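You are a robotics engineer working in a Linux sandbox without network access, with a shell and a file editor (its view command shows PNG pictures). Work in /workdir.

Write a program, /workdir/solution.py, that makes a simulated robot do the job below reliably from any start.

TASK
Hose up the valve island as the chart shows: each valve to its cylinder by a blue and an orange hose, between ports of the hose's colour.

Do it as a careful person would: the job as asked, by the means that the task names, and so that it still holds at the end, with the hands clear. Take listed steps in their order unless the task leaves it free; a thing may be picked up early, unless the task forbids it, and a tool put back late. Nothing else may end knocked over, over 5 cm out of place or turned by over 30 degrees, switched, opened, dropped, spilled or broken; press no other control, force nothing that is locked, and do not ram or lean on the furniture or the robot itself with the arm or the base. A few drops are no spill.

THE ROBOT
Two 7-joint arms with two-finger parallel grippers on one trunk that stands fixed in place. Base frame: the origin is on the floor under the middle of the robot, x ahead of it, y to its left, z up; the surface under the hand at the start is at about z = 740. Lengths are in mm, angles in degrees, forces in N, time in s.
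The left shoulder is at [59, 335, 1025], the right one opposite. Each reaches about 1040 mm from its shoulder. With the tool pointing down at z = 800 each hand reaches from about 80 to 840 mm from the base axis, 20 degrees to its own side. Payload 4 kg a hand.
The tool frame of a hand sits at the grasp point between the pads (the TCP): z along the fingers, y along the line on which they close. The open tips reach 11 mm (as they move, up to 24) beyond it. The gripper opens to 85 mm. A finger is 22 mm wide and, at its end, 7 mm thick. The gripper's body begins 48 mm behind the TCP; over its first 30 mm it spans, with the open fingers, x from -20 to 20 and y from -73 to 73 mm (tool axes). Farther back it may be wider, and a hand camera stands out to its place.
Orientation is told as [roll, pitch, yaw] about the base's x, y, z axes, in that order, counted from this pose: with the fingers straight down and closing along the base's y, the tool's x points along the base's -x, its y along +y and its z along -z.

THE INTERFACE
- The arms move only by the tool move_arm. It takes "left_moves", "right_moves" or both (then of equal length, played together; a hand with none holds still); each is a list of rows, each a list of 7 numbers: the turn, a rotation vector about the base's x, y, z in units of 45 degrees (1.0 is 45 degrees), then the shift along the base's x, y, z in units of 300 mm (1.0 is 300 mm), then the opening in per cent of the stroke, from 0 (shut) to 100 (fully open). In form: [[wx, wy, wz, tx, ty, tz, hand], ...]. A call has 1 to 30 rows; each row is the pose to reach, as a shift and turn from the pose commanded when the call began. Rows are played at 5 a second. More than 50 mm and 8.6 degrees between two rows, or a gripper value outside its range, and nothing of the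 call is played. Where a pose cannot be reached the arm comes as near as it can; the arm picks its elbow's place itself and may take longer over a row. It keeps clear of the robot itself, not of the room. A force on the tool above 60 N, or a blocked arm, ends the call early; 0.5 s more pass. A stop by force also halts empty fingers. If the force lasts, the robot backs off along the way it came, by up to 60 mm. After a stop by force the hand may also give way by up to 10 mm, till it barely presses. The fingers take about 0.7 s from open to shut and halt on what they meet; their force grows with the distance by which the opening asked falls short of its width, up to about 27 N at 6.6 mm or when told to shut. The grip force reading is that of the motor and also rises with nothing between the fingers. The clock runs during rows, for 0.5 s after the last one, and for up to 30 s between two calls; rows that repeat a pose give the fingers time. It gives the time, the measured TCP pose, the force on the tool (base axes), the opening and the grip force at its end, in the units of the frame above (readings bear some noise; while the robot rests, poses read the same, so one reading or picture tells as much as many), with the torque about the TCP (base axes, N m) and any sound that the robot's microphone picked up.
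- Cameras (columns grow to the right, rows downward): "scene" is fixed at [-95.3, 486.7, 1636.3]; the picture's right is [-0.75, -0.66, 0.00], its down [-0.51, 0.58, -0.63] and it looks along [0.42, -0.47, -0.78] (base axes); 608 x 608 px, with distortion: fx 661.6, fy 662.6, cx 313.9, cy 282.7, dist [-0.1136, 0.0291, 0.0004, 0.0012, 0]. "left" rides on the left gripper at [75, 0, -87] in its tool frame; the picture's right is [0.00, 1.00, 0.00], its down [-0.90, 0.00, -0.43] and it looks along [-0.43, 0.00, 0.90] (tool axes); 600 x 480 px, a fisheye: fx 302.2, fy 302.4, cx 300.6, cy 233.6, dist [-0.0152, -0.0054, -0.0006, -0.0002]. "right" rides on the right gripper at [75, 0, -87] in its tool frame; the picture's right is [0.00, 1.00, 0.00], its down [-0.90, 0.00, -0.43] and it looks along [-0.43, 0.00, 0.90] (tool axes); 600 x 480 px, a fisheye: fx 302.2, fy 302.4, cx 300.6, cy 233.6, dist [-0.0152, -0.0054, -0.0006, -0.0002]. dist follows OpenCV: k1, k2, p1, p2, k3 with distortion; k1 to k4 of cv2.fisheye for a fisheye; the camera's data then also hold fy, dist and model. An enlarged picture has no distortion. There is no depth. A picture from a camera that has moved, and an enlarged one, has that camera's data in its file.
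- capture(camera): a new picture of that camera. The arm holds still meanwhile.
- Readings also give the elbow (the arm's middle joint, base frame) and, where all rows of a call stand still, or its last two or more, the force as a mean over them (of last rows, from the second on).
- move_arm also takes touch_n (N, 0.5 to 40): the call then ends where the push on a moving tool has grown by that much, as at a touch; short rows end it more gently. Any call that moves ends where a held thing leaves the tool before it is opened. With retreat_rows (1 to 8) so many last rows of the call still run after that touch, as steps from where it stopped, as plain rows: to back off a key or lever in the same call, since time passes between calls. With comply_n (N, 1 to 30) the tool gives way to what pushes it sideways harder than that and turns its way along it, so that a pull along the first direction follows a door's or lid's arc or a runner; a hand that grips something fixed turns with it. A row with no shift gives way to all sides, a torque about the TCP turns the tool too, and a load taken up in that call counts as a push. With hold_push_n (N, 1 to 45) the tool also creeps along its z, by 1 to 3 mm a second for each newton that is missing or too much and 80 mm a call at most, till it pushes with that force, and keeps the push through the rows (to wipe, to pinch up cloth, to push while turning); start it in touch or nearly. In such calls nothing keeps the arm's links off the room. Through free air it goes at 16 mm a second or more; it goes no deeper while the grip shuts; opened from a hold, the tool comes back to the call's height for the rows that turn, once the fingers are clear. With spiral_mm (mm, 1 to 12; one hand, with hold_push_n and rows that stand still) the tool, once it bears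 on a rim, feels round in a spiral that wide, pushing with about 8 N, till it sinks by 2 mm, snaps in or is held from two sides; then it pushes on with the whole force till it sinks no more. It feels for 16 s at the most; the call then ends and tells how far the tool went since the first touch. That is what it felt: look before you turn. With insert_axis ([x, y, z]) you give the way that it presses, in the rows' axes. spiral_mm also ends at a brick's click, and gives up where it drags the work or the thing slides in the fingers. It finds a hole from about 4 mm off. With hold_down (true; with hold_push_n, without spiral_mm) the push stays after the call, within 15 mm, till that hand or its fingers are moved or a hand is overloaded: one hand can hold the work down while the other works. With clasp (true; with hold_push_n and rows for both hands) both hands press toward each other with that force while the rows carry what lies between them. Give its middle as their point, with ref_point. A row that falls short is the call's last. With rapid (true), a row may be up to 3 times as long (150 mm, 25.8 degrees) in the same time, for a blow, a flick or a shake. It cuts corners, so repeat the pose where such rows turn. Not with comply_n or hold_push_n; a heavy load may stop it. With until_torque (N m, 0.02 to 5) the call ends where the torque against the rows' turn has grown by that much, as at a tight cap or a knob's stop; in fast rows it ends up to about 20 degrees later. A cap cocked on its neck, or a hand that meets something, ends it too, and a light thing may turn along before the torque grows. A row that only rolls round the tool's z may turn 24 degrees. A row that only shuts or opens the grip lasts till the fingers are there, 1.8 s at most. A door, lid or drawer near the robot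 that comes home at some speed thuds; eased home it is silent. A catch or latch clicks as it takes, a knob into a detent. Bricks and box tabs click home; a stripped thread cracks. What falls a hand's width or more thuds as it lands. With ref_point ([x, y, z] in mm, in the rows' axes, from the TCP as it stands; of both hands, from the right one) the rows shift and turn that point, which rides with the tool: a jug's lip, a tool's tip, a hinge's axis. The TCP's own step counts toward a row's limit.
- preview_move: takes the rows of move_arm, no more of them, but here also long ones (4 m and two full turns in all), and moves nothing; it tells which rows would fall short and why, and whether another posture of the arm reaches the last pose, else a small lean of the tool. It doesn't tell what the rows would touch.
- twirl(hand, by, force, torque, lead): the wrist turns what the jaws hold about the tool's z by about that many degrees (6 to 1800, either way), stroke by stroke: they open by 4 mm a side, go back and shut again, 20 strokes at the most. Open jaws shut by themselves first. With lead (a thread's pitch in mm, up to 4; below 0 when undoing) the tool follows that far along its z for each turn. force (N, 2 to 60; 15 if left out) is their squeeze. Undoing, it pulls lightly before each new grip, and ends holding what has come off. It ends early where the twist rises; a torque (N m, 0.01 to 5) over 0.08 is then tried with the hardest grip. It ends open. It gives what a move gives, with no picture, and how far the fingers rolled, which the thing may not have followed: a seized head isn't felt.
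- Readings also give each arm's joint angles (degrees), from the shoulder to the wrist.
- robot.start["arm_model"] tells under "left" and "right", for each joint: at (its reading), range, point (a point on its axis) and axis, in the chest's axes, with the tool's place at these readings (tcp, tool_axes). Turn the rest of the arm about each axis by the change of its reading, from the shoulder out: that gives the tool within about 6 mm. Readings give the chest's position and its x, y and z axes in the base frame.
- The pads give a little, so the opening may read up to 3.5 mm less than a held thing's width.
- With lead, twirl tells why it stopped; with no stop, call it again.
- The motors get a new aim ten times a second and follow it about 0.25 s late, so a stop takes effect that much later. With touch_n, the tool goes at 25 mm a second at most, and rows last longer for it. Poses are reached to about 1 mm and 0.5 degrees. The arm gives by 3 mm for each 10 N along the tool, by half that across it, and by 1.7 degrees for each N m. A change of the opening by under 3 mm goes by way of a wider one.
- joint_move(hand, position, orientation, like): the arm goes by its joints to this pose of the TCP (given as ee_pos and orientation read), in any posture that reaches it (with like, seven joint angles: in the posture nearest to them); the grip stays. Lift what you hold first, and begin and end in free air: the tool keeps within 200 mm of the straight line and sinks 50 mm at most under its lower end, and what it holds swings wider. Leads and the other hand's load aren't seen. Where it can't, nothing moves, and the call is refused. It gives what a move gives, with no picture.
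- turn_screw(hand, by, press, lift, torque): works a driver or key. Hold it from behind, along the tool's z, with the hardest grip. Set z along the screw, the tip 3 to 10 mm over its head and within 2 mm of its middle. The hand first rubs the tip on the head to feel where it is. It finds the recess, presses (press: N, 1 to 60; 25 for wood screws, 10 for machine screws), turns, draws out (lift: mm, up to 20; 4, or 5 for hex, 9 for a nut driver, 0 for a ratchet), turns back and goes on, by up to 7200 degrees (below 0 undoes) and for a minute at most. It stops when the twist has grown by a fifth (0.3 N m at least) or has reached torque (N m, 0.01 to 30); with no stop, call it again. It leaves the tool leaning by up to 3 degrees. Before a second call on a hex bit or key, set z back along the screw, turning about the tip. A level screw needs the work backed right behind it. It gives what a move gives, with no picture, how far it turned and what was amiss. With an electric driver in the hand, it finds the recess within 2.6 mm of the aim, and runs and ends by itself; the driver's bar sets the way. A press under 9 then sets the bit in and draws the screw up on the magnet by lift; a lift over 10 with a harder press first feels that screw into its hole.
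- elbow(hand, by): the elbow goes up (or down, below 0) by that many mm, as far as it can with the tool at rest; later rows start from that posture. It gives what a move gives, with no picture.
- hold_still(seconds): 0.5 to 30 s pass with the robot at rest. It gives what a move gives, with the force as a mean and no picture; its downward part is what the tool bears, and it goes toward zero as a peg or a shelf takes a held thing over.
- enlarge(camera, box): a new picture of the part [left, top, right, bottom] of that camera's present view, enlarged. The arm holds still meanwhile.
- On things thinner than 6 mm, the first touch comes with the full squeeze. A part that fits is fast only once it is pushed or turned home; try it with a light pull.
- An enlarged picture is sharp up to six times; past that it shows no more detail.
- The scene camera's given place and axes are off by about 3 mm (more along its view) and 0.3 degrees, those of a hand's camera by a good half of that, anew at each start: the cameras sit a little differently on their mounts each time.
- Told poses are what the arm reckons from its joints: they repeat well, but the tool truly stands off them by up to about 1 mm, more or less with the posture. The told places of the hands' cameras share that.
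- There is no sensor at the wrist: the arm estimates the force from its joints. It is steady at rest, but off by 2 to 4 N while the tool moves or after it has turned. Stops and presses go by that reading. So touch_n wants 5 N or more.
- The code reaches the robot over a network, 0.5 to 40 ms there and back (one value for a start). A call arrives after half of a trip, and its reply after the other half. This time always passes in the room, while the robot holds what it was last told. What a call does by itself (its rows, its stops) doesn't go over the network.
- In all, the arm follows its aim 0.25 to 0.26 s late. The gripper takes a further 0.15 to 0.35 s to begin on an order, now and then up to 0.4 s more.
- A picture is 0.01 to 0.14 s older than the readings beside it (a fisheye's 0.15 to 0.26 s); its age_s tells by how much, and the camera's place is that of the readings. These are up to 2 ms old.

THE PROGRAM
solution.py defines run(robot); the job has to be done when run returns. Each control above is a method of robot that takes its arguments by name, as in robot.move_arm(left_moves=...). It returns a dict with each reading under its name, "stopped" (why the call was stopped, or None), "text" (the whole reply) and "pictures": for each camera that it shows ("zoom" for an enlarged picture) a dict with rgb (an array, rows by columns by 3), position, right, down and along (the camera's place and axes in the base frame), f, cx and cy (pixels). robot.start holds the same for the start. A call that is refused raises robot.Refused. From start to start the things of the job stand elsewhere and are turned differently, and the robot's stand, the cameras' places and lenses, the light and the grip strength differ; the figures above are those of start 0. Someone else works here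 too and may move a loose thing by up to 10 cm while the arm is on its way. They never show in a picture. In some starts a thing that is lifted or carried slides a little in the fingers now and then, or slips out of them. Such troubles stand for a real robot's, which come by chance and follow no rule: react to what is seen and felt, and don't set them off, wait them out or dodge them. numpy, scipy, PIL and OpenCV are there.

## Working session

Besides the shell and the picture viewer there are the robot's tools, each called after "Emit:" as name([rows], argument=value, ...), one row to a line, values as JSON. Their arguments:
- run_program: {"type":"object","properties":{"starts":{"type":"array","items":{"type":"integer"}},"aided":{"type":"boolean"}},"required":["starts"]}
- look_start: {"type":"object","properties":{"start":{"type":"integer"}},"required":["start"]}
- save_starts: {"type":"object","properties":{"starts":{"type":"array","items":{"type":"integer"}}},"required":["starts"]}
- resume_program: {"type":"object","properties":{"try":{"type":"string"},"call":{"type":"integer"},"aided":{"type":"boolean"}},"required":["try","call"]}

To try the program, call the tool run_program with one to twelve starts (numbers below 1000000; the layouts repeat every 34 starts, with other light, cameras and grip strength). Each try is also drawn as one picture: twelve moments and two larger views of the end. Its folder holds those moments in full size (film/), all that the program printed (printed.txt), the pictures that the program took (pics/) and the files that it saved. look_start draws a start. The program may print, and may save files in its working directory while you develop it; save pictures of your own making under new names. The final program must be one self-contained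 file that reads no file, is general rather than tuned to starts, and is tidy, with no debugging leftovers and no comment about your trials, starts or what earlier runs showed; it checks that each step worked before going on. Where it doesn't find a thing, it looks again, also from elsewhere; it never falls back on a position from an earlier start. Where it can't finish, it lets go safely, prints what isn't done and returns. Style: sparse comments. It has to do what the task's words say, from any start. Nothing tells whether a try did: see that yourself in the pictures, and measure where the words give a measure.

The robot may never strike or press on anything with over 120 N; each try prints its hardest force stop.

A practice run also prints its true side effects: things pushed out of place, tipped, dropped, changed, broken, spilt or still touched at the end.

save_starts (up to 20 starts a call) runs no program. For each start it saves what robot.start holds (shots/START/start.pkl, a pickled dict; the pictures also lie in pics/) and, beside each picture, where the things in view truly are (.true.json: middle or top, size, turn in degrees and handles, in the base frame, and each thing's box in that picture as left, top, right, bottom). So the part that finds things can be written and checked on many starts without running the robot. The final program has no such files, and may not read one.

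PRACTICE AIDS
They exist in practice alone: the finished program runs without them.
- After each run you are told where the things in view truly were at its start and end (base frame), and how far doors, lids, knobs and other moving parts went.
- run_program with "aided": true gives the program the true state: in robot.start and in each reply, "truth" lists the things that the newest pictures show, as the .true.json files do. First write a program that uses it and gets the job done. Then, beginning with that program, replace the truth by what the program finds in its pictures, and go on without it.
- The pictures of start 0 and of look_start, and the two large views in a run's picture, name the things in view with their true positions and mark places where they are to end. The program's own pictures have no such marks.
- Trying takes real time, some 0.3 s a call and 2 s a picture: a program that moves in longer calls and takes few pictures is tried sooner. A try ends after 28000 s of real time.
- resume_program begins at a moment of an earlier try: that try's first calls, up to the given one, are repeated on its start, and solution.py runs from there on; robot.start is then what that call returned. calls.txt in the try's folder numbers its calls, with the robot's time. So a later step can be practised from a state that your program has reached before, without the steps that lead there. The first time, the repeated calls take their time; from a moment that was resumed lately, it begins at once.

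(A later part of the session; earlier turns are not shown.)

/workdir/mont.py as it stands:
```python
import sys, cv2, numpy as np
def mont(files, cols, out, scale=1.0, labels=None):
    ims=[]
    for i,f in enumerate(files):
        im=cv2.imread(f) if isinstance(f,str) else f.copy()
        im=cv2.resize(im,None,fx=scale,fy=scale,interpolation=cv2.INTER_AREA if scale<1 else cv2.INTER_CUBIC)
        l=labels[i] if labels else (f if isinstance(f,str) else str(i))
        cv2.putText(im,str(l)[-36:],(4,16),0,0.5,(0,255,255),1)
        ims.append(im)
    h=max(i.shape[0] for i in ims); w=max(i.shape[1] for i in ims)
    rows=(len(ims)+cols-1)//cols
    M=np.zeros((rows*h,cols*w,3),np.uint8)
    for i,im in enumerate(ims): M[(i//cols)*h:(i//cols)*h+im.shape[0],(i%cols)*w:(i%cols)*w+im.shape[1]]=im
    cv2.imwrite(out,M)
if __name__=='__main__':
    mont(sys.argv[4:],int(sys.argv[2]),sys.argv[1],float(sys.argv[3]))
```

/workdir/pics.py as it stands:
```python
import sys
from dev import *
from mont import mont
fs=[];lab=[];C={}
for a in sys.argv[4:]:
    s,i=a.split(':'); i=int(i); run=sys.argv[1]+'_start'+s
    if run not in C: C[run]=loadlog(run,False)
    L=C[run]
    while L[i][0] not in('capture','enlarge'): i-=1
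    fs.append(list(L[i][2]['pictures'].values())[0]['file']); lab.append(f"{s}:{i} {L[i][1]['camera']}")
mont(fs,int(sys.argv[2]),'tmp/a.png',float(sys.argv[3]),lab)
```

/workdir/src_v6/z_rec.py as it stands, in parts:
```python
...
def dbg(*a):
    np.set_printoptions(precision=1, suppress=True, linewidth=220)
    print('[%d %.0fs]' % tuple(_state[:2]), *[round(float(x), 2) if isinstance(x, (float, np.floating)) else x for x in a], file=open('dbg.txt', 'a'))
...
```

```bash
cd /workdir && sed -n '/^\[32[0-9] /,/^\[36[0-9] /p;/^\[44[0-9] /,/^\[58[0-9] /p' runs/021_start60/dbg.txt | grep -v "preview\|landings" | cut -c1-190; echo; sed -n '/^\[59[0-9] /,/^\[69[0-9] /p' runs/021_start66/dbg.txt | grep -v "preview\|landings" | cut -c1-190; python3 pics.py 021 3 0.7 60:331 60:348 60:452 60:454 60:481 60:572
```

```text
[322 748s]    obs done
[326 752s]   cand [-113.9    7.7  747.4] [-0.7 -0.7 -0. ] True 235.08 44.68 1.0 880.99 off 43.76 doubt 1.33
[326 752s] SHIFT right [-113.9    7.7  747.4] [-157.7    7.4    0. ] 2.78
[331 760s] close True [748.9  47.9  14.8  -5.5] [1.2 1.6 1.5] [-0.9 -0.9  0.   0.2  0.2  0.2]
[337 768s] bad grip 0.0
[343 776s]   cand [-111.1   16.3  747.4] [-0.7 -0.7 -0. ] True 226.71 111.51 0.28 774.57 off 47.46 doubt 2.7
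[343 776s] TRAIL left (3, 'blue') back 179.81 10.43 0
[349 793s] close True [748.3  42.9   2.9   3.4] [0.5 0.4 0. ] [-4.  -3.2 -3.2]
[349 793s] no room
[353 797s]   cand [-111.5   16.5  747.4] [-0.7 -0.7  0. ] True 226.87 44.69 0.98 874.75 off 0.47 doubt 0.9
[353 797s] SHIFT left [-111.5   16.5  747.4] [-157.7    7.4    0. ] 5.67
[358 806s] close True [748.   42.9   2.3   0.6] [0.9 0.1 0. ] [-2.1 -1.1  1.1 -2.1 -1.1  1.1]
[375 833s]   cand [-156.2    9.   747.4] [-0.9 -0.5 -0. ] True 263.87 36.43 0.99 874.87 off 2.13 doubt 0.75
[375 833s] TRAIL left (3, 'blue') back 179.81 0.65 0
[380 840s] close True [747.   30.9   1.3   3.4] [1.5 0.1 0. ] [7.1 7.1 7.1]
[387 849s] in hand [ 0.5 -0.2  1.3  0.2 -1.3 15.4] 0.11 15.6
[391 861s] in hand [ 0.1 -0.5  0.3 -0.   3.  15.8] 0.35 15.6
[393 864s] touch [ 0.5 -0.1  5.8] [ 0.5 -0.7  4.7] 
[396 868s] bore down 3 [ 0.2 -0.4 -5.7] [-0.3  0.7  8.9] 15.6 snap
[398 870s] seated at [11.6 -0.8  0.4] bias -0.29 miss 0.53
[402 877s]    obs done
[411 891s]   cand [-227.5 -369.1  747.4] 2.06 11.48
[411 891s]   cand [-232.9   -5.9  747.4] 2.06 None
[411 891s]   cand [-150.4 -454.3  747.4] 2.37 8.87
[411 891s]   cand [-82.1  23.4 747.4] 2.37 7.67
[411 891s]   cand [ -97.5 -337.7  747.4] 3.78 11.37
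[411 891s] LEAD right (2, 'orange') [-82.1  23.4 747.4] rest [-156.4 -215.2    0. ] room 41.35 back 129.81 7.67 0
[416 922s] close True [747.4  71.3   1.1   4.5] [-0.5 -0.5  0. ] [6.7 6.7 6.7]
[423 931s] in hand [ 0.4 -0.1  1.4 -0.  -0.8 15.4] 0.24 15.6
[431 958s] in hand [-0.2  0.7  4.4 -6.3  0.9 14.8] 0.54 14.0
[433 962s] touch [0.4 0.1 5.3] [0.6 0.  0.3] and): the force on the tool changed
[437 966s] bore down 4 [ 0.  -0.1 -5.2] [ 0.2  0.  13.2] 14.0 snap
[439 969s] seated at [11.5  0.1  2.1] bias -0.01 miss -0.24
[443 975s]    obs done
[443 975s]    obs done
[447 979s]   cand [-129.8 -198.6  747.4] [-0.7 -0.7 -0. ] True 237.26 62.65 0.99 898.39 off 31.31 doubt 1.57
[447 979s]   cand [-129.8 -198.6  747.4] [-0.7 -0.7 -0. ] True 237.26 62.65 0.99 898.39 off 31.31 doubt 1.57
[447 979s]   cand [-108.2  -93.6  747.4] [0.1 1.  0. ] True 143.05 415.78 0.91 745.38 off 130.82 doubt 11.31
[447 979s]   cand [-108.2  -93.6  747.4] [0.1 1.  0. ] True 143.05 415.78 0.91 745.38 off 130.82 doubt 11.31
[447 979s]   cand [-231.4   -5.6  747.4] [-0.  1.  0.] True 231.52 379.97 1.0 747.41 off 222.6 doubt 12.23
[447 979s]   cand [-231.4   -5.6  747.4] [-0.  1.  0.] True 231.52 379.97 1.0 747.41 off 222.6 doubt 12.23
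[447 979s] SHIFT right [-129.8 -198.6  747.4] [-156.4 -215.2    0. ] 6.49
[447 979s] SHIFT right [-129.8 -198.6  747.4] [-156.4 -215.2    0. ] 6.49
[452 992s] close True [747.4  43.6   3.   -3.1] [-0.   0.7  0. ] [-2.4 -2.4 -2.4  1.6  1.6  1.6]
[452 992s] close True [747.4  43.6   3.   -3.1] [-0.   0.7  0. ] [-2.4 -2.4 -2.4  1.6  1.6  1.6]
[458 1001s] bad grip 0.0
[458 1001s] bad grip 0.0
[465 1009s]   cand [-127.7 -201.4  747.4] [-0.6 -0.8 -0. ] True 238.44 84.95 0.99 915.5 off 31.83 doubt 2.02
[465 1009s]   cand [-127.7 -201.4  747.4] [-0.6 -0.8 -0. ] True 238.44 84.95 0.99 915.5 off 31.83 doubt 2.02
[465 1009s]   cand [-108.7  -93.1  747.4] [ 0.1  1.  -0. ] True 143.13 416.48 0.99 745.38 off 131.06 doubt 11.31
[465 1009s]   cand [-108.7  -93.1  747.4] [ 0.1  1.  -0. ] True 143.13 416.48 0.99 745.38 off 131.06 doubt 11.31
[465 1009s]   cand [-232.4   -5.5  747.4] [-0.  1.  0.] True 232.43 380.43 1.0 747.41 off 223.09 doubt 12.23
[465 1009s]   cand [-232.4   -5.5  747.4] [-0.  1.  0.] True 232.43 380.43 1.0 747.41 off 223.09 doubt 12.23
[465 1009s] TRAIL right (5, 'orange') back -130.19 14.03 0
[465 1009s] TRAIL right (5, 'orange') back -130.19 14.03 0
[470 1026s] close True [747.3  50.1  -1.2   2.1] [0.8 1.2 0. ] [-8.  -6.8 -5.6]
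[470 1026s] close True [747.3  50.1  -1.2   2.1] [0.8 1.2 0. ] [-8.  -6.8 -5.6]
[470 1026s] no room
[470 1026s] no room
[474 1030s]   cand [-108.8  -92.9  747.4] [ 0.1  1.  -0. ] True 143.09 415.09 0.54 747.41 off 110.07 doubt 8.1
[474 1030s]   cand [-108.8  -92.9  747.4] [ 0.1  1.  -0. ] True 143.09 415.09 0.54 747.41 off 110.07 doubt 8.1
[474 1030s]   cand [-127.8 -200.6  747.4] [-0.6 -0.8 -0. ] True 237.86 57.26 1.0 896.39 off 0.79 doubt 1.15
[474 1030s]   cand [-127.8 -200.6  747.4] [-0.6 -0.8 -0. ] True 237.86 57.26 1.0 896.39 off 0.79 doubt 1.15
[474 1030s]   cand [-232.2   -5.3  747.4] [-0.  1.  0.] True 232.25 379.9 0.76 749.03 off 222.22 doubt 9.22
[474 1030s]   cand [-232.2   -5.3  747.4] [-0.  1.  0.] True 232.25 379.9 0.76 749.03 off 222.22 doubt 9.22
[474 1030s] SHIFT right [-127.8 -200.6  747.4] [-156.4 -215.2    0. ] 13.06
[474 1030s] SHIFT right [-127.8 -200.6  747.4] [-156.4 -215.2    0. ] 13.06
[479 1048s] close True [747.3  49.5   2.5  -0.2] [1.  0.5 0. ] [-2.4 -2.4 -2.4  1.6  1.6  1.6]
[479 1048s] close True [747.3  49.5   2.5  -0.2] [1.  0.5 0. ] [-2.4 -2.4 -2.4  1.6  1.6  1.6]
[485 1057s] bad grip 0.0
[485 1057s] bad grip 0.0
[491 1064s]   cand [-108.3  -93.5  747.4] [ 0.1  1.  -0. ] True 143.1 416.09 0.61 747.41 off 130.82 doubt 8.31
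[491 1064s]   cand [-108.3  -93.5  747.4] [ 0.1  1.  -0. ] True 143.1 416.09 0.61 747.41 off 130.82 doubt 8.31
[491 1064s]   cand [-135.5 -200.5  747.4] [-0.6 -0.8 -0. ] True 242.0 67.26 0.97 903.69 off 25.51 doubt 1.6
[491 1064s]   cand [-135.5 -200.5  747.4] [-0.6 -0.8 -0. ] True 242.0 67.26 0.97 903.69 off 25.51 doubt 1.6
[491 1064s]   cand [-231.7   -5.9  747.4] [-0.  1.  0.] True 231.74 380.44 0.88 747.41 off 222.48 doubt 12.22
[491 1064s]   cand [-231.7   -5.9  747.4] [-0.  1.  0.] True 231.74 380.44 0.88 747.41 off 222.48 doubt 12.22
[491 1064s] TRAIL left (5, 'orange') back 129.81 24.42 0
[491 1064s] TRAIL left (5, 'orange') back 129.81 24.42 0
[497 1087s] close True [747.   49.8  -2.    1.9] [1.4 1.1 0. ] [-6.3 -5.  -3.7]
[497 1087s] close True [747.   49.8  -2.    1.9] [1.4 1.1 0. ] [-6.3 -5.  -3.7]
[497 1087s] no room
[497 1087s] no room
[503 1098s]   cand [-136.4 -200.5  747.4] [-0.6 -0.8 -0. ] True 242.47 44.73 0.99 882.26 off 0.9 doubt 0.9
[503 1098s]   cand [-136.4 -200.5  747.4] [-0.6 -0.8 -0. ] True 242.47 44.73 0.99 882.26 off 0.9 doubt 0.9
[503 1098s]   cand [-232.5   -5.7  747.4] [-0.  1.  0.] True 232.52 382.68 1.0 745.41 off 217.59 doubt 12.18
[503 1098s]   cand [-232.5   -5.7  747.4] [-0.  1.  0.] True 232.52 382.68 1.0 745.41 off 217.59 doubt 12.18
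[503 1098s]   cand [-109.1  -93.5  747.4] [0.1 1.  0. ] True 143.68 415.39 0.76 745.41 off 110.25 doubt 8.1
[503 1098s]   cand [-109.1  -93.5  747.4] [0.1 1.  0. ] True 143.68 415.39 0.76 745.41 off 110.25 doubt 8.1
[503 1098s] SHIFT right [-136.4 -200.5  747.4] [-215.2  156.4    0. ] 24.17
[503 1098s] SHIFT right [-136.4 -200.5  747.4] [-215.2  156.4    0. ] 24.17
[508 1110s] close True [745.9  49.9   0.   -2.3] [0.9 0.  0. ] [-2.4 -1.4 -0.7  1.6  1.6  1.6]
[508 1110s] close True [745.9  49.9   0.   -2.3] [0.9 0.  0. ] [-2.4 -1.4 -0.7  1.6  1.6  1.6]
[514 1118s] bad grip 0.0
[514 1118s] bad grip 0.0
[521 1128s]   cand [-233.1   -6.8  747.4] [0. 1. 0.] True 233.24 344.72 -0.52 745.41 off 164.09 doubt 8.64
[521 1128s]   cand [-233.1   -6.8  747.4] [0. 1. 0.] True 233.24 344.72 -0.52 745.41 off 164.09 doubt 8.64
[525 1132s]   cand [-233.1   -6.8  747.4] [0. 1. 0.] True 233.24 354.29 -0.57 744.86 off 164.09 doubt 8.64
[525 1132s]   cand [-233.1   -6.8  747.4] [0. 1. 0.] True 233.24 354.29 -0.57 744.86 off 164.09 doubt 8.64
[529 1137s]   cand [-233.1   -6.8  747.4] [0. 1. 0.] True 233.24 354.29 -0.57 744.86 off 164.09 doubt 8.64
[529 1137s]   cand [-233.1   -6.8  747.4] [0. 1. 0.] True 233.24 354.29 -0.57 744.86 off 164.09 doubt 8.64
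[533 1143s]   cand [-233.1   -6.8  747.4] [0. 1. 0.] True 233.24 379.4 0.9 759.37 off 164.09 doubt 11.64
[533 1143s]   cand [-233.1   -6.8  747.4] [0. 1. 0.] True 233.24 379.4 0.9 759.37 off 164.09 doubt 11.64
[533 1143s]   cand [-108.7  -94.   747.4] [0.1 1.  0. ] True 143.7 415.36 0.82 747.18 off 272.01 doubt 9.72
[533 1143s]   cand [-108.7  -94.   747.4] [0.1 1.  0. ] True 143.7 415.36 0.82 747.18 off 272.01 doubt 9.72
[533 1143s]   cand [-135.8 -204.   747.4] [-0.6 -0.8 -0. ] True 245.06 98.59 1.0 915.74 off 368.96 doubt 5.66
[533 1143s]   cand [-135.8 -204.   747.4] [-0.6 -0.8 -0. ] True 245.06 98.59 1.0 915.74 off 368.96 doubt 5.66
[537 1151s]   cand [-233.1   -6.8  747.4] [0. 1. 0.] True 233.24 380.37 0.87 751.83 off 164.09 doubt 11.64
[537 1151s]   cand [-233.1   -6.8  747.4] [0. 1. 0.] True 233.24 380.37 0.87 751.83 off 164.09 doubt 11.64
[537 1151s]   cand [-108.7  -94.   747.4] [0.1 1.  0. ] True 143.7 416.22 0.82 747.41 off 272.01 doubt 9.72
[537 1151s]   cand [-108.7  -94.   747.4] [0.1 1.  0. ] True 143.7 416.22 0.82 747.41 off 272.01 doubt 9.72
[537 1151s]   cand [-135.8 -204.   747.4] [-0.6 -0.8 -0. ] True 245.06 7.39 0.98 849.56 off 368.96 doubt 3.84
[537 1151s]   cand [-135.8 -204.   747.4] [-0.6 -0.8 -0. ] True 245.06 7.39 0.98 849.56 off 368.96 doubt 3.84
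[537 1151s] SHIFT right [-135.8 -204.   747.4] [-215.2  156.4    0. ] 30.67
[537 1151s] SHIFT right [-135.8 -204.   747.4] [-215.2  156.4    0. ] 30.67
[542 1171s] close True [746.   50.7  -2.1   0.7] [0.6 1.6 0. ] [-2.4 -1.3 -0.5  1.6  1.6  1.6]
[542 1171s] close True [746.   50.7  -2.1   0.7] [0.6 1.6 0. ] [-2.4 -1.3 -0.5  1.6  1.6  1.6]
[548 1179s] bad grip 0.0
[548 1179s] bad grip 0.0
[555 1189s]   cand [-232.4   -5.8  747.4] [-0.  1.  0.] True 232.52 369.83 -0.24 747.41 off 163.06 doubt 8.63
[555 1189s]   cand [-232.4   -5.8  747.4] [-0.  1.  0.] True 232.52 369.83 -0.24 747.41 off 163.06 doubt 8.63
[559 1194s]   cand [-232.4   -5.8  747.4] [-0.  1.  0.] True 232.52 378.27 -0.24 747.41 off 163.06 doubt 8.63
[559 1194s]   cand [-232.4   -5.8  747.4] [-0.  1.  0.] True 232.52 378.27 -0.24 747.41 off 163.06 doubt 8.63
[563 1199s]   cand [-232.4   -5.8  747.4] [-0.  1.  0.] True 232.52 378.27 -0.24 747.41 off 163.06 doubt 8.63
[563 1199s]   cand [-232.4   -5.8  747.4] [-0.  1.  0.] True 232.52 378.27 -0.24 747.41 off 163.06 doubt 8.63
[567 1205s]   cand [-232.4   -5.8  747.4] [-0.  1.  0.] True 232.52 381.5 1.0 747.41 off 163.06 doubt 11.63
[567 1205s]   cand [-232.4   -5.8  747.4] [-0.  1.  0.] True 232.52 381.5 1.0 747.41 off 163.06 doubt 11.63
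[567 1205s]   cand [-135.  -205.1  747.4] [-0.6 -0.8 -0. ] True 245.52 64.25 0.96 904.85 off 370.19 doubt 4.99
[567 1205s]   cand [-135.  -205.1  747.4] [-0.6 -0.8 -0. ] True 245.52 64.25 0.96 904.85 off 370.19 doubt 4.99
[567 1205s]   cand [-108.6  -93.6  747.4] [0.1 1.  0. ] True 143.34 414.6 0.82 753.75 off 271.75 doubt 9.72
[567 1205s]   cand [-108.6  -93.6  747.4] [0.1 1.  0. ] True 143.34 414.6 0.82 753.75 off 271.75 doubt 9.72
[567 1205s] TRAIL right (5, 'orange') back -130.19 39.63 1
[567 1205s] TRAIL right (5, 'orange') back -130.19 39.63 1
[573 1234s] close True [747.1  53.5  -0.6   3.1] [0.9 0.6 0. ] [-6.  -4.8 -3.6]
[573 1234s] close True [747.1  53.5  -0.6   3.1] [0.9 0.6 0. ] [-6.  -4.8 -3.6]
[573 1234s] no room
[573 1234s] no room
[573 1234s] START OVER
[573 1234s] START OVER
[581 1267s] take out 13.6
[581 1267s] take out 13.6
[598 1302s]   cand [-76.4  25.4 747.4] 1.96 14.73
[598 1302s]   cand [-226.9 -369.8  747.4] 2.79 15.44
[598 1302s]   cand [-232.9   -5.7  747.4] 2.79 None
[598 1302s]   cand [-149.9 -455.2  747.4] 4.87 12.57
[598 1302s]   cand [-108.8  -93.9  747.4] 4.87 7.1
[598 1302s] LEAD right (2, 'orange') [-108.8  -93.9  747.4] rest [-133.  -230.4    0. ] room 43.0 back 129.81 7.1 0
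[603 1321s] close True [747.1  83.6   1.1  -2.9] [-0.8 -0.5  0. ] [6.9 6.9 6.9]
[609 1330s] in hand [ 0.7 -0.1  1.8 -0.6 -1.1 15.4] 0.17 15.6
[617 1357s] in hand [ 0.6 -0.2  1.4 -0.7 -1.4 15.4] 0.32 15.6
[619 1360s] touch [0.1 0.3 5. ] [-3.8 -2.7 -1.5] and): the force on the tool changed
[623 1365s] bore down 4 [-0.4 -0.2 -5.4] [0.6 2.2 8.9] 15.6 snap
[625 1367s] seated at [11.4 -0.2 -0.3] bias -0.04 miss 0.06
[629 1373s]    obs done
[633 1378s]   cand [-106.1 -192.4  747.4] [-0.6 -0.8 -0. ] True 219.76 69.03 0.98 894.7 off 46.48 doubt 1.85
[633 1378s]   cand [-76.1  24.2 747.4] [0.3 1.  0. ] True 79.83 300.18 1.0 747.41 off 260.87 doubt 12.61
[633 1378s] TRAIL left (5, 'orange') back 129.81 16.13 0
[639 1396s] close True [746.4 236.6   2.5  -1.1] [1.  1.2 0. ] [6.6 6.6 6.6]
[645 1404s] in hand [ 0.  -0.3  2.1 -0.6 -1.5 15.4] 0.19 15.6
[650 1419s] in hand [-0.  -0.3  1.8 -0.1 -1.3 15.2] 0.2 15.6
[652 1423s] touch [0.8 0.5 5.9] [0.9 0.8 1.2] nd): the force on the tool changed 
[658 1430s] bore down 6 [ 0.4 -0.1 -5.9] [-0.3  0.1 12.8] 15.6 snap
[660 1432s] seated at [11.2  0.9  0.6] bias -0.08 miss -1.17
[664 1437s]    obs done
[677 1460s]   cand [-227.2 -369.4  747.4] 1.9 9.93
[677 1460s]   cand [-77.8  23.2 747.4] 1.9 6.5
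[677 1460s]   cand [-174.  -303.7  747.4] 2.76 9.83
[677 1460s] LEAD right (1, 'orange') [-77.8  23.2 747.4] rest [-156.4 -177.1    0. ] room 58.65 back 129.81 6.5 0
[682 1496s] close True [748.6  72.    1.1  -0.3] [-0.6  0.7  0. ] [6.6 6.6 6.6]
[689 1505s] in hand [ 0.2  0.   2.8 -1.9  0.3 16.2] 0.41 14.0
[697 1531s] in hand [ 3.4 -0.1  2.6 -3.4 -1.1 16.3] 0.69 14.0
[699 1535s] touch [-0.5 -0.6  5.1] [2.8 0.6 1.4] and): the force on the tool changed
[702 1538s] bore down 3 [ 0.  -0.1 -3.8] [ 1.2 -0.7 12.6] 13.6 snap
[704 1540s] seated at [12.1 -0.6  0.2] bias -0.03 miss 0.7
[708 1547s]    obs done
[712 1551s]   cand [-196.6 -148.5  747.4] [-1.  -0.3  0. ] True 271.01 4.79 1.0 841.79 off 49.38 doubt 0.59
[712 1551s]   cand [-231.7   -4.9  747.4] [-0.  1.  0.] True 235.61 411.77 0.99 745.41 off 187.99 doubt 11.88
[712 1551s] TRAIL right (4, 'orange') back 129.81 2.5 0
[717 1561s] close True [747.7 197.1   0.4  -2.5] [1.6 0.7 0. ] [5.2 5.8 6.5]
[724 1570s] in hand [ 0.3  0.3  1.9 -0.1 -1.8 16.4] 0.38 15.6
[728 1582s] in hand [ 0.2  0.6  4.2 -2.6 -2.7 15.7] 0.48 15.2
[730 1585s] touch [0.  0.6 5.5] [ 1.9 -0.8 -0.8] and): the force on the tool changed
[733 1589s] bore down 3 [ 0.8 -0.3 -5.3] [1.7 0.1 6.1] 15.2 snap
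[735 1591s] seated at [11.1  1.   0.3] bias 0.05 miss -1.04
[739 1597s]    obs done
[747 1608s]   cand [-226.3 -370.4  747.4] 1.89 9.15
[747 1608s]   cand [-231.7   -6.1  747.4] 1.89 None
[747 1608s] LEAD left (3, 'orange') [-226.3 -370.4  747.4] rest [-156.3  177.2    0. ] room 169.56 back 179.81 9.15 1
[753 1649s] close True [747.9  90.4  -1.2   2.6] [-0.6  0.5  0. ] [6.5 6.5 6.5]
[760 1657s] in hand [-0.1 -0.2  0.5 -0.6 -1.6 15.5] 0.16 15.6
[769 1688s] in hand [-0.2 -0.1  0.7 -0.1 -1.3 15.4] 0.12 15.6
[771 1692s] touch [ 0.2 -0.4  6.1] [ 0.2 -0.9  7.3] 
[774 1695s] bore down 3 [ 0.  -0.1 -5.8] [-0.7  0.4 11.4] 15.6 snap
[776 1697s] seated at [11.2 -0.7 -0.3] bias -0.41 miss 0.57
[780 1704s]    obs done
[784 1707s]   cand [-148.9  194.2  747.4] [-0.7  0.7  0. ] True 275.9 31.97 1.0 849.4 off 18.62 doubt 0.83
[784 1707s] TRAIL right (0, 'orange') back 154.81 2.41 0
[790 1723s] close True [745.8 314.7  -2.    0.4] [-1.2 -2.   0. ] [7.2 7.2 7.2]
[797 1732s] in hand [ 0.2 -0.1  1.7  0.1 -1.3 15.4] 0.29 15.6
[801 1744s] in hand [ 0.2 -0.1  1.4 -0.1 -1.2 15.3] 0.26 15.6
[803 1747s] touch [-0.8 -0.3  5.5] [ 0.   0.4 -0.3] and): the force on the tool changed
[807 1752s] bore down 4 [-0.2  0.  -5.9] [-0.6  0.4 10.8] 15.6 snap
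[809 1754s] seated at [10.8 -0.7 -0.8] bias -0.06 miss 0.63
[813 1760s]    obs done
[821 1768s] still missing []

[593 1210s]    obs done
[597 1216s]   cand [-137.2  -23.8  747.4] [-0.7 -0.7 -0. ] True 249.89 45.32 1.0 880.74 off 20.15 doubt 1.11
[597 1216s]   cand [ -1.4  37.5 799.5] [-1.  -0.  -0.1] False 147.56 363.86 0.09 808.01 off 169.13 doubt 4.69
[601 1221s]   cand [-137.2  -23.8  747.4] [-0.7 -0.7 -0. ] True 249.89 36.02 1.0 871.81 off 20.15 doubt 0.92
[601 1221s]   cand [ -1.4  37.5 799.5] [-1.  -0.  -0.1] False 147.56 371.63 0.06 804.54 off 169.13 doubt 4.69
[605 1229s]   cand [-137.2  -23.8  747.4] [-0.7 -0.7 -0. ] True 249.89 31.25 0.95 863.8 off 20.15 doubt 0.83
[605 1229s]   cand [ -1.4  37.5 799.5] [-1.  -0.  -0.1] False 147.56 369.96 0.3 804.22 off 169.13 doubt 4.69
[610 1241s]   cand [-137.2  -23.8  747.4] [-0.7 -0.7 -0. ] True 249.89 31.25 0.95 863.8 off 20.15 doubt 0.83
[610 1241s]   cand [ -1.4  37.5 799.5] [-1.  -0.  -0.1] False 147.56 369.96 0.3 804.22 off 169.13 doubt 4.69
[614 1249s]   cand [-137.2  -23.8  747.4] [-0.7 -0.7 -0. ] True 249.89 11.69 0.93 839.66 off 20.15 doubt 0.44
[614 1249s]   cand [ -1.4  37.5 799.5] [-1.  -0.  -0.1] False 147.56 369.96 0.3 804.22 off 169.13 doubt 4.69
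[614 1249s] START OVER
[624 1292s] take out 15.5
[642 1329s]   cand [-166.7 -390.5  747.4] 1.37 3.51
[642 1329s] LEAD right (0, 'orange') [-166.7 -390.5  747.4] rest [-156.4  -30.2    0. ] room 77.73 back -180.0 3.51 0
[647 1339s] close True [745.3 254.    2.5  -1.1] [ 0.2 -0.3  0. ] [6.8 6.8 6.8]
[654 1348s] in hand [-0.4 -0.3  1.  -0.5 -2.4 15.5] 0.19 15.5
[664 1383s] in hand [-0.6 -0.3  0.7 -1.2 -0.7 15.2] 0.21 15.5
[666 1386s] touch [ 0.4 -0.   6.1] [-1.7  0.6  2.1] 
[670 1391s] bore down 4 [-0.1  0.  -5.8] [-0.8 -0.7  9. ] 15.5 snap
[672 1393s] seated at [10.9 -0.2 -0.1] bias -0.49 miss -0.1
[676 1399s]    obs done
[680 1405s]   cand [-128.5   -5.1  747.4] [-1.   0.3  0. ] True 229.51 52.06 1.0 821.97 off 37.45 doubt 1.42
[680 1405s] SHIFT right [-128.5   -5.1  747.4] [-178.   -12.6    0. ] 2.13
[685 1415s] close True [746.2 164.4  -0.   -3.9] [-1.   0.4  0. ] [3.4 3.4 3.4 4.1 4.1 4.1]
[702 1443s]   cand [-173.6  -10.1  747.4] [-1.   0.1  0. ] True 261.16 45.5 1.0 879.46 off 5.09 doubt 0.96
[702 1443s] TRAIL right (3, 'orange') back -155.0 5.21 0
[707 1454s] close True [747.1 172.6   1.4   2.9] [1.3 1.1 0. ] [6.5 6.5 6.5]
[714 1463s] in hand [ 0.4 -0.3  1.7 -0.1  1.3 15.3] 0.27 15.5
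[718 1474s] in hand [ 0.3 -0.4  1.2 -0.1  0.1 15.2] 0.23 15.5
[720 1478s] touch [ 0.1 -0.7  6.1] [-2.1  1.1  4.1] 
[723 1481s] bore down 3 [ 0.6  0.6 -5.6] [0.7 1.1 6.4] 15.5 snap
[725 1483s] seated at [11.9 -0.6  0.6] bias -0.5 miss 0.23
[729 1489s]    obs done
[737 1500s] still missing []
```

View /workdir/tmp/a.png

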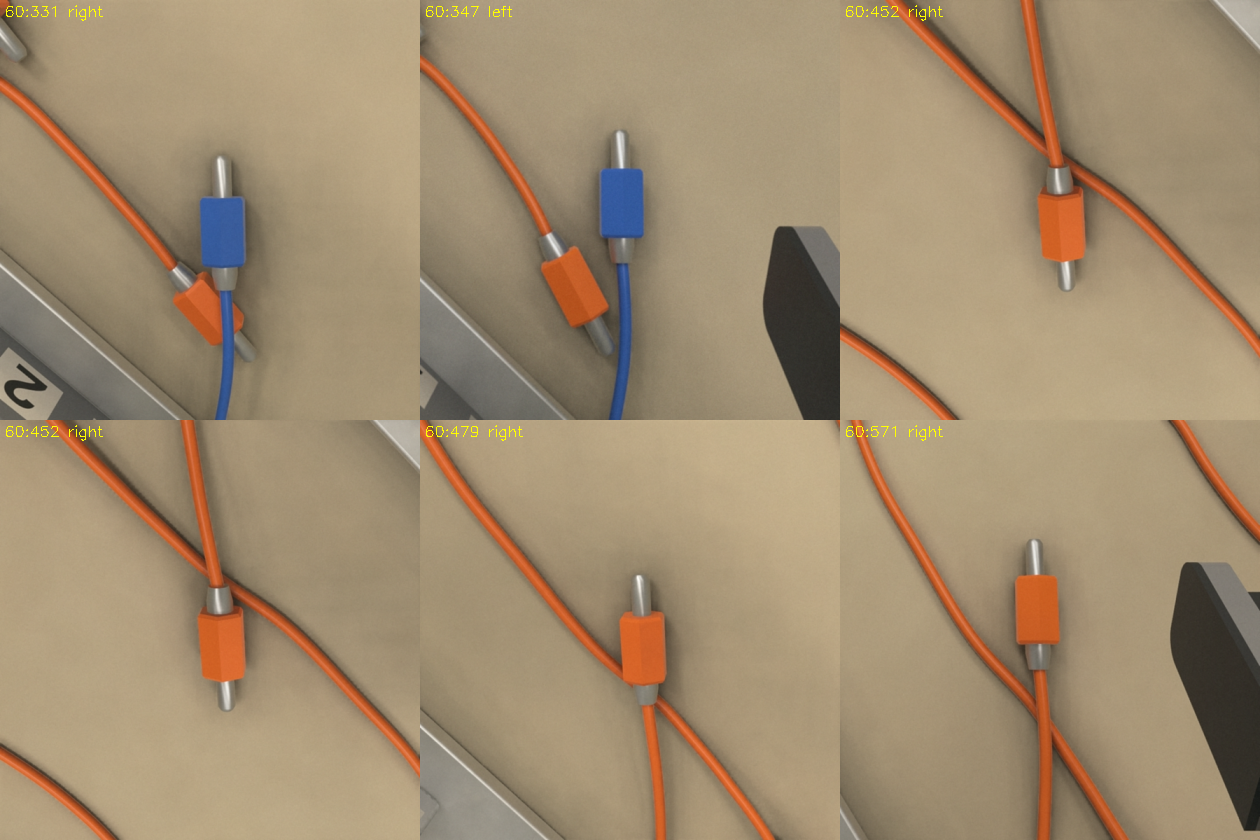

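```bash
cd /workdir && python3 - <<'E'
import glob,re,numpy as np
for f in sorted(glob.glob('runs/0*/dbg.txt')):
    ls=open(f).read().split('\n')
    for i,l in enumerate(ls):
        if '] close ' in l:
            r=np.array(l.split('[')[-1].rstrip(']').split(),float)
            if len(r)==6 and r.min()<0.4:
                nxt=[x for x in ls[i+1:i+4] if 'preview' not in x]
                print(f[5:16],r,np.argmax(np.minimum(r,0.4)),nxt[0][:70])
E
sed -n '/^\[46[0-9] /,/^\[60[0-9] /p' runs/021_start61/dbg.txt | grep -v "preview\|landings\|in hand\|touch\|bore" | uniq | cut -c1-170;  python3 pics.py 021 3 0.7 61:557 61:555 61:563 61:574 66:597 66:595
```

```text
015_start34 [-3.  -0.5  2.  -3.  -0.5  2. ] 2 [180 442s]   cand [-211.4  -80.7  747.3] [-0.8  0.5 -0. ] True 263.99 
015_start48 [-3.2 -2.4 -2.  -3.2 -0.7  1.6] 5 [242 538s] bad grip 11.2
015_start48 [-7.1 -4.6 -2.4 -5.9 -4.6 -2.1] 5 [267 581s] bad grip 21.7
015_start50 [-0.3 -0.3 -0.3  3.7  3.7  3.7] 3 [196 452s]   cand [-194.8   65.2  747. ] [-0. -1. -0.] True 243.73 411
018_start47 [-7.9 -7.9 -6.3 -3.9 -3.9 -3.9] 3 [340 668s] descent fell short [ 1.7 -0.9  9.7]
018_start47 [-7.2 -4.9 -4.9 -5.3 -3.8 -1.6] 5 [356 692s] bad grip 22.0
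018_start47 [-7.8 -7.7 -7.7 -7.1 -4.6 -3.8] 5 [384 741s]   cand [-154.3    1.   747. ] [-0.9 -0.4  0. ] True 267.57 
018_start51 [-2.4 -2.4 -2.4  1.6  1.6  1.6] 3 [203 449s]   cand [-220.2  -19.6  747.3] [-1.  -0.1 -0. ] True 266.51 
018_start51 [-2.7 -2.7 -2.7 -2.7 -2.7 -2.7] 0 [383 807s] descent stopped in row 6 (left hand): the force on the tool
018_start51 [-1.2 -1.2 -1.2 -1.2 -1.2 -1.2] 0 [423 873s]   cand [-151.7  -64.3  747.3] [0.2 1.  0. ] True 228.8 211.
020_start73 [-3.1 -3.1 -3.1 -3.1 -3.1 -3.1] 0 [106 234s]   cand [-140.2  -40.2  758.1] [-0.7  0.7  0.2] False 265.63
021_start60 [-0.9 -0.9  0.   0.2  0.2  0.2] 3 [337 768s] bad grip 0.0
021_start60 [-2.1 -1.1  1.1 -2.1 -1.1  1.1] 2 [375 833s]   cand [-156.2    9.   747.4] [-0.9 -0.5 -0. ] True 263.87 
021_start60 [-2.4 -2.4 -2.4  1.6  1.6  1.6] 3 [458 1001s] bad grip 0.0
021_start60 [-2.4 -2.4 -2.4  1.6  1.6  1.6] 3 [485 1057s] bad grip 0.0
021_start60 [-2.4 -1.4 -0.7  1.6  1.6  1.6] 3 [514 1118s] bad grip 0.0
021_start60 [-2.4 -1.3 -0.5  1.6  1.6  1.6] 3 [548 1179s] bad grip 0.0
021_start64 [-2.4 -2.4 -1.6  1.6  1.6  1.6] 3 [273 593s]   cand [-115.2   34.5  747.5] [ 0.9 -0.4  0. ] True 233.44 
[461 940s]   cand [-199.6   38.4  746.5] [-0.9  0.3  0. ] True 267.7 52.75 1.0 890.19 off 1.96 doubt 1.07
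[461 940s]   cand [-164.4 -182.   746.5] [0. 1. 0.] True 169.62 355.28 -0.52 746.5 off 222.55 doubt 9.23
[461 940s] FORCED
[461 940s] START OVER
[470 983s] take out 15.5
[485 1007s]   cand [-208.1   48.5  746.5] 1.07 None
[485 1007s]   cand [-151.2 -542.4  746.5] 3.51 5.44
[485 1007s] LEAD right (1, 'orange') [-151.2 -542.4  746.5] rest [-215.2 -118.4    0. ] room 158.51 back 155.11 5.44 0
[490 1021s] close True [746.  278.9   2.3  -1.3] [-1.3 -0.1  0. ] [7.1 7.1 7.1]
[515 1074s] seated at [10.6  0.   1.1] bias -0.63 miss -0.59
[519 1080s]    obs done
[523 1084s]   cand [-207.8   49.2  746.5] [-1.   0.1  0. ] True 208.09 140.25 0.91 757.82 off 167.77 doubt 11.48
[523 1084s]   cand [-215.8 -126.5  746.5] [-1.  -0.3  0. ] True 271.28 12.9 1.0 841.05 off 8.11 doubt 0.34
[523 1084s]   cand [-13.4 -38.1 812.3] [ 0.3  0.1 -1. ] False 77.21 315.66 0.98 1133.75 off 217.19 doubt 5.17
[523 1084s] TRAIL right (4, 'orange') back 155.11 1.87 0
[528 1092s] close True [747.8  16.4   0.4  -4.5] [-0.4  0.5  0. ] [6.7 6.7 6.7]
[546 1121s] seated at [11.5 -0.4  0.7] bias -0.7 miss -0.09
[550 1128s]    obs done
[558 1139s]   cand [  28.1 -143.8  761.2] 9.5 None
[558 1139s]   cand [ -10.1 -147.1  840. ] 9.5 None
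[558 1139s] SHIFT right [ -10.1 -147.1  840. ] [-150.  150.    0.] 15.04
[563 1161s] not there
[575 1176s]   cand [-207.8   48.   746.5] 1.5 None
[575 1176s]   cand [ -10.4 -147.   838.9] 9.5 None
[575 1176s] SHIFT right [-207.8   48.   746.5] [-150.  210.    0.] 3.13
[580 1188s] close True [744.4 172.8  -0.2  -0.4] [-0.9  0.5  0. ] [5.8 5.8 5.8 6.3 6.3 6.3]
[605 1232s]   cand [-150.2  208.4  746.5] 1.5 4.09
```

View /workdir/tmp/a.png

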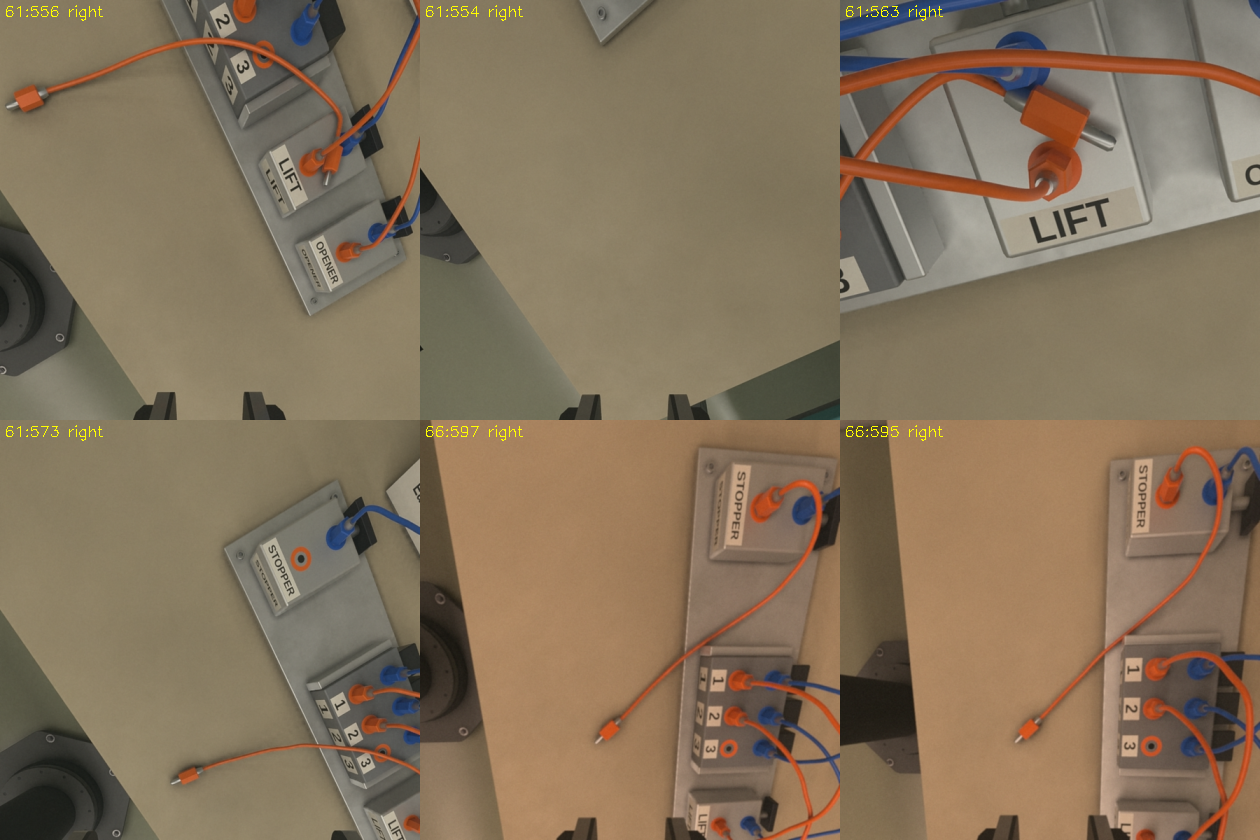

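```bash
cd /workdir && python3 - <<'E'
import glob,re,numpy as np
M=[]
for f in sorted(glob.glob('runs/021*/dbg.txt')):
    blk=[]
    for l in open(f):
        l=l.rstrip()
        if 'LEAD' in l or 'TRAIL' in l or 'SHIFT' in l: blk=[]
        if 'preview' not in l: blk.append(l[:130])
        if 'obs' in l and any('thumb' in b for b in blk): print(f); print('\n'.join(blk))
        m=re.search(r'bias (\S+) miss (\S+)',l)
        if m: M.append((float(m[1]),float(m[2])))
M=np.array(M); print(len(M),'raw rms',np.sqrt(((M.sum(1))**2).mean()),'left rms',np.sqrt((M[:,1]**2).mean()))
E
```

```text
runs/021_start59/dbg.txt
[524 1102s] LEAD right (0, 'orange') [-228.8 -124.   746.4] rest [-177.9  -12.     0. ] room 142.45 back 154.98 3.12 0
[529 1126s] close True [745.8  97.5   2.    0.7] [ 0.  -0.4  0. ] [7.2 7.2 7.2]
[536 1134s] in hand [-0.2 -0.7  1.4 -0.3  1.8 15.4] 0.27 15.5
[545 1165s] in hand [ 3.3 -0.7 -1.  -0.8 -1.2 16.6] 0.76 13.5
[547 1168s] touch [ 0.6 -0.4 13. ] [-2.5  3.2  0.5] and): the force on the tool changed
[548 1174s] felt [-3.3  1.3  6.8]  13.5
[553 1179s] bore down 5 [ 0.5  0.2 -1.7] [-2.6  0.  19.5] 13.5
[555 1182s] seated at [15.8 -1.6  5.6] bias 0.25 miss 0.98
[564 1193s] bore down 6 [-0.4 -0.1 -9.5] [-4.1  0.1 11.7] 9.2 snap
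[566 1195s] thumb at [-0.3 -0.4  0. ]
[571 1202s]    obs done
runs/021_start62/dbg.txt
[133 277s] LEAD left (4, 'blue') [-208.    95.1  747.3] rest [-138.    57.7    0. ] room 50.75 back 179.95 4.5 0
[139 308s] close True [747.6 274.   -0.3  -5.1] [-0.   0.9  0. ] [7.1 7.1 7.1]
[146 317s] in hand [ 0.5 -0.5  1.  -0.2 -1.7 15.1] 0.15 15.7
[155 349s] in hand [ 0.3 -0.4  0.8 -0.1  0.5 15.1] 0.13 15.7
[157 352s] touch [ 0.3 -0.1  6.3] [ 0.9 -0.9  1.8]
[165 361s] bore down 8 [ 2.8 -0.1 -8.5] [ 0.4  2.1 18.4] 15.7
[167 364s] seated at [ 9.2 -0.6  2.5] bias 0.0 miss 0.05
[175 375s] bore down 5 [ 0.2 -0.1 -5.6] [-0.1 -0.6 10.6] 9.2 snap
[177 377s] thumb at [-0.9 -0.7 -0.2]
[182 384s]    obs done
runs/021_start62/dbg.txt
[186 389s] TRAIL right (1, 'blue') back 179.95 1.05 0
[192 403s] close True [748.  146.3  -2.8   5.3] [ 1.3 -0.5  0. ] [6.8 6.8 6.8]
[199 412s] in hand [ 0.5 -0.3  2.8  1.2  2.5 15.1] 0.2 15.7
[203 423s] in hand [ 0.4 -0.4  2.4  0.8  1.  15.2] 0.35 15.7
[205 426s] touch [ 0.6 -0.3 12.3] [-0.9 -1.3  1.3] and): the force on the tool changed
[206 434s] felt [ 3.7 -0.3  6.4]  15.7
[212 441s] bore down 6 [ 0.6  0.4 -6. ] [ 0.2 -1.1 18.3] 15.1
[214 443s] seated at [11.9  0.5 -2.7] bias -0.24 miss -0.65
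[223 454s] bore down 6 [ -0.2  -0.1 -10.2] [-0.5 -3.3 12.8] 10.4 snap
[225 457s] thumb at [ 0.1 -0.3 -0.5]
[230 463s]    obs done
runs/021_start66/dbg.txt
[459 927s] LEAD right (4, 'orange') [-127.8  -90.   747.4] rest [-215.2   16.4    0. ] room 48.59 back -155.0 6.35 0
[464 946s] close True [745.2  98.2   2.3   0.3] [ 1.2 -2.3  0. ] [3.  5.5 6.9]
[471 955s] in hand [ 0.5 -0.3  1.2  0.7  1.7 15.3] 0.27 15.5
[481 990s] in hand [ 0.1 -0.3  2.9  1.  -1.5 15. ] 0.3 15.5
[483 994s] touch [-0.  0.  6.] [0.6 3.1 3.1] and): the force on the tool changed
[488 999s] bore down 5 [ 1.5  1.3 -2.8] [-3.   0.3 18.3] 15.5
[490 1001s] seated at [14.6  0.   1.6] bias -0.48 miss -0.36
[499 1012s] bore down 6 [ 0.4 -0.6 -9.8] [ 0.7  0.4 11.2] 8.9 snap
[501 1015s] thumb at [ 0.2 -0.1 -0.4]
[506 1021s]    obs done
runs/021_start66/dbg.txt
[545 1088s] LEAD right (0, 'orange') [-168.1 -482.   747.4] rest [-156.4  -30.2    0. ] room 72.51 back -180.0 4.16 0
[550 1119s] close True [750.  256.6   0.2  -4.4] [-0.8  1.1  0. ] [5.7 5.7 5.7]
[557 1127s] in hand [ 0.2 -0.5  6.5 -0.9 -0.4 15. ] 0.47 15.5
[567 1162s] in hand [ 0.1 -0.5  5.9 -1.5 -0.4 14.9] 0.47 15.5
[569 1165s] touch [-0.   0.3 11.9] [-0.8 -2.1 -0.1] and): the force on the tool changed
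[570 1182s] felt [3.9 2.4 5.7]  15.5
[576 1189s] bore down 6 [ 0.9  1.3 -1.8] [ 0.6 -1.5 19.8] 15.5
[578 1191s] seated at [15.2 -0.9 -2.7] bias -0.49 miss 0.98
[586 1202s] bore down 5 [ 0.4  1.4 -6.6] [-0.1 -1.4  8.3] 15.5 snap
[588 1204s] thumb at [ 0.6 -0.6 -4.2]
[593 1210s]    obs done
runs/021_start67/dbg.txt
[293 610s] LEAD left (3, 'blue') [-157.3  111.6  746. ] rest [-157.6  139.9    0. ] room 83.75 back -155.01 3.39 0
[299 644s] close True [747.6  77.7   5.7   5.6] [0.1 0.5 0. ] [6.5 6.5 6.5]
[306 653s] in hand [-0.7 -0.4  1.3 -2.6 -0.7 16.1] 0.37 15.5
[315 684s] in hand [-0.8 -0.6  3.8  4.3  1.6 17. ] 0.5 15.5
[317 687s] touch [ 0.1 -0.7 11.3] [1.3 0.4 1.9] nd): the force on the tool changed
[318 695s] felt [2.3 0.4 6. ]  15.5
[323 701s] bore down 5 [ 0.   0.5 -0.3] [-2.1  1.5 19.3] 15.5
[325 703s] seated at [16.6 -0.3 -1.8] bias -1.25 miss 0.29
[334 715s] bore down 6 [ 1.1 -0.1 -7.8] [ 3.   2.  13.3] 10.5 snap
[336 717s] thumb at [1.4 0.2 1.1]
[341 725s]    obs done
158 raw rms 0.7328939516081419 left rms 0.5607550289847124
```

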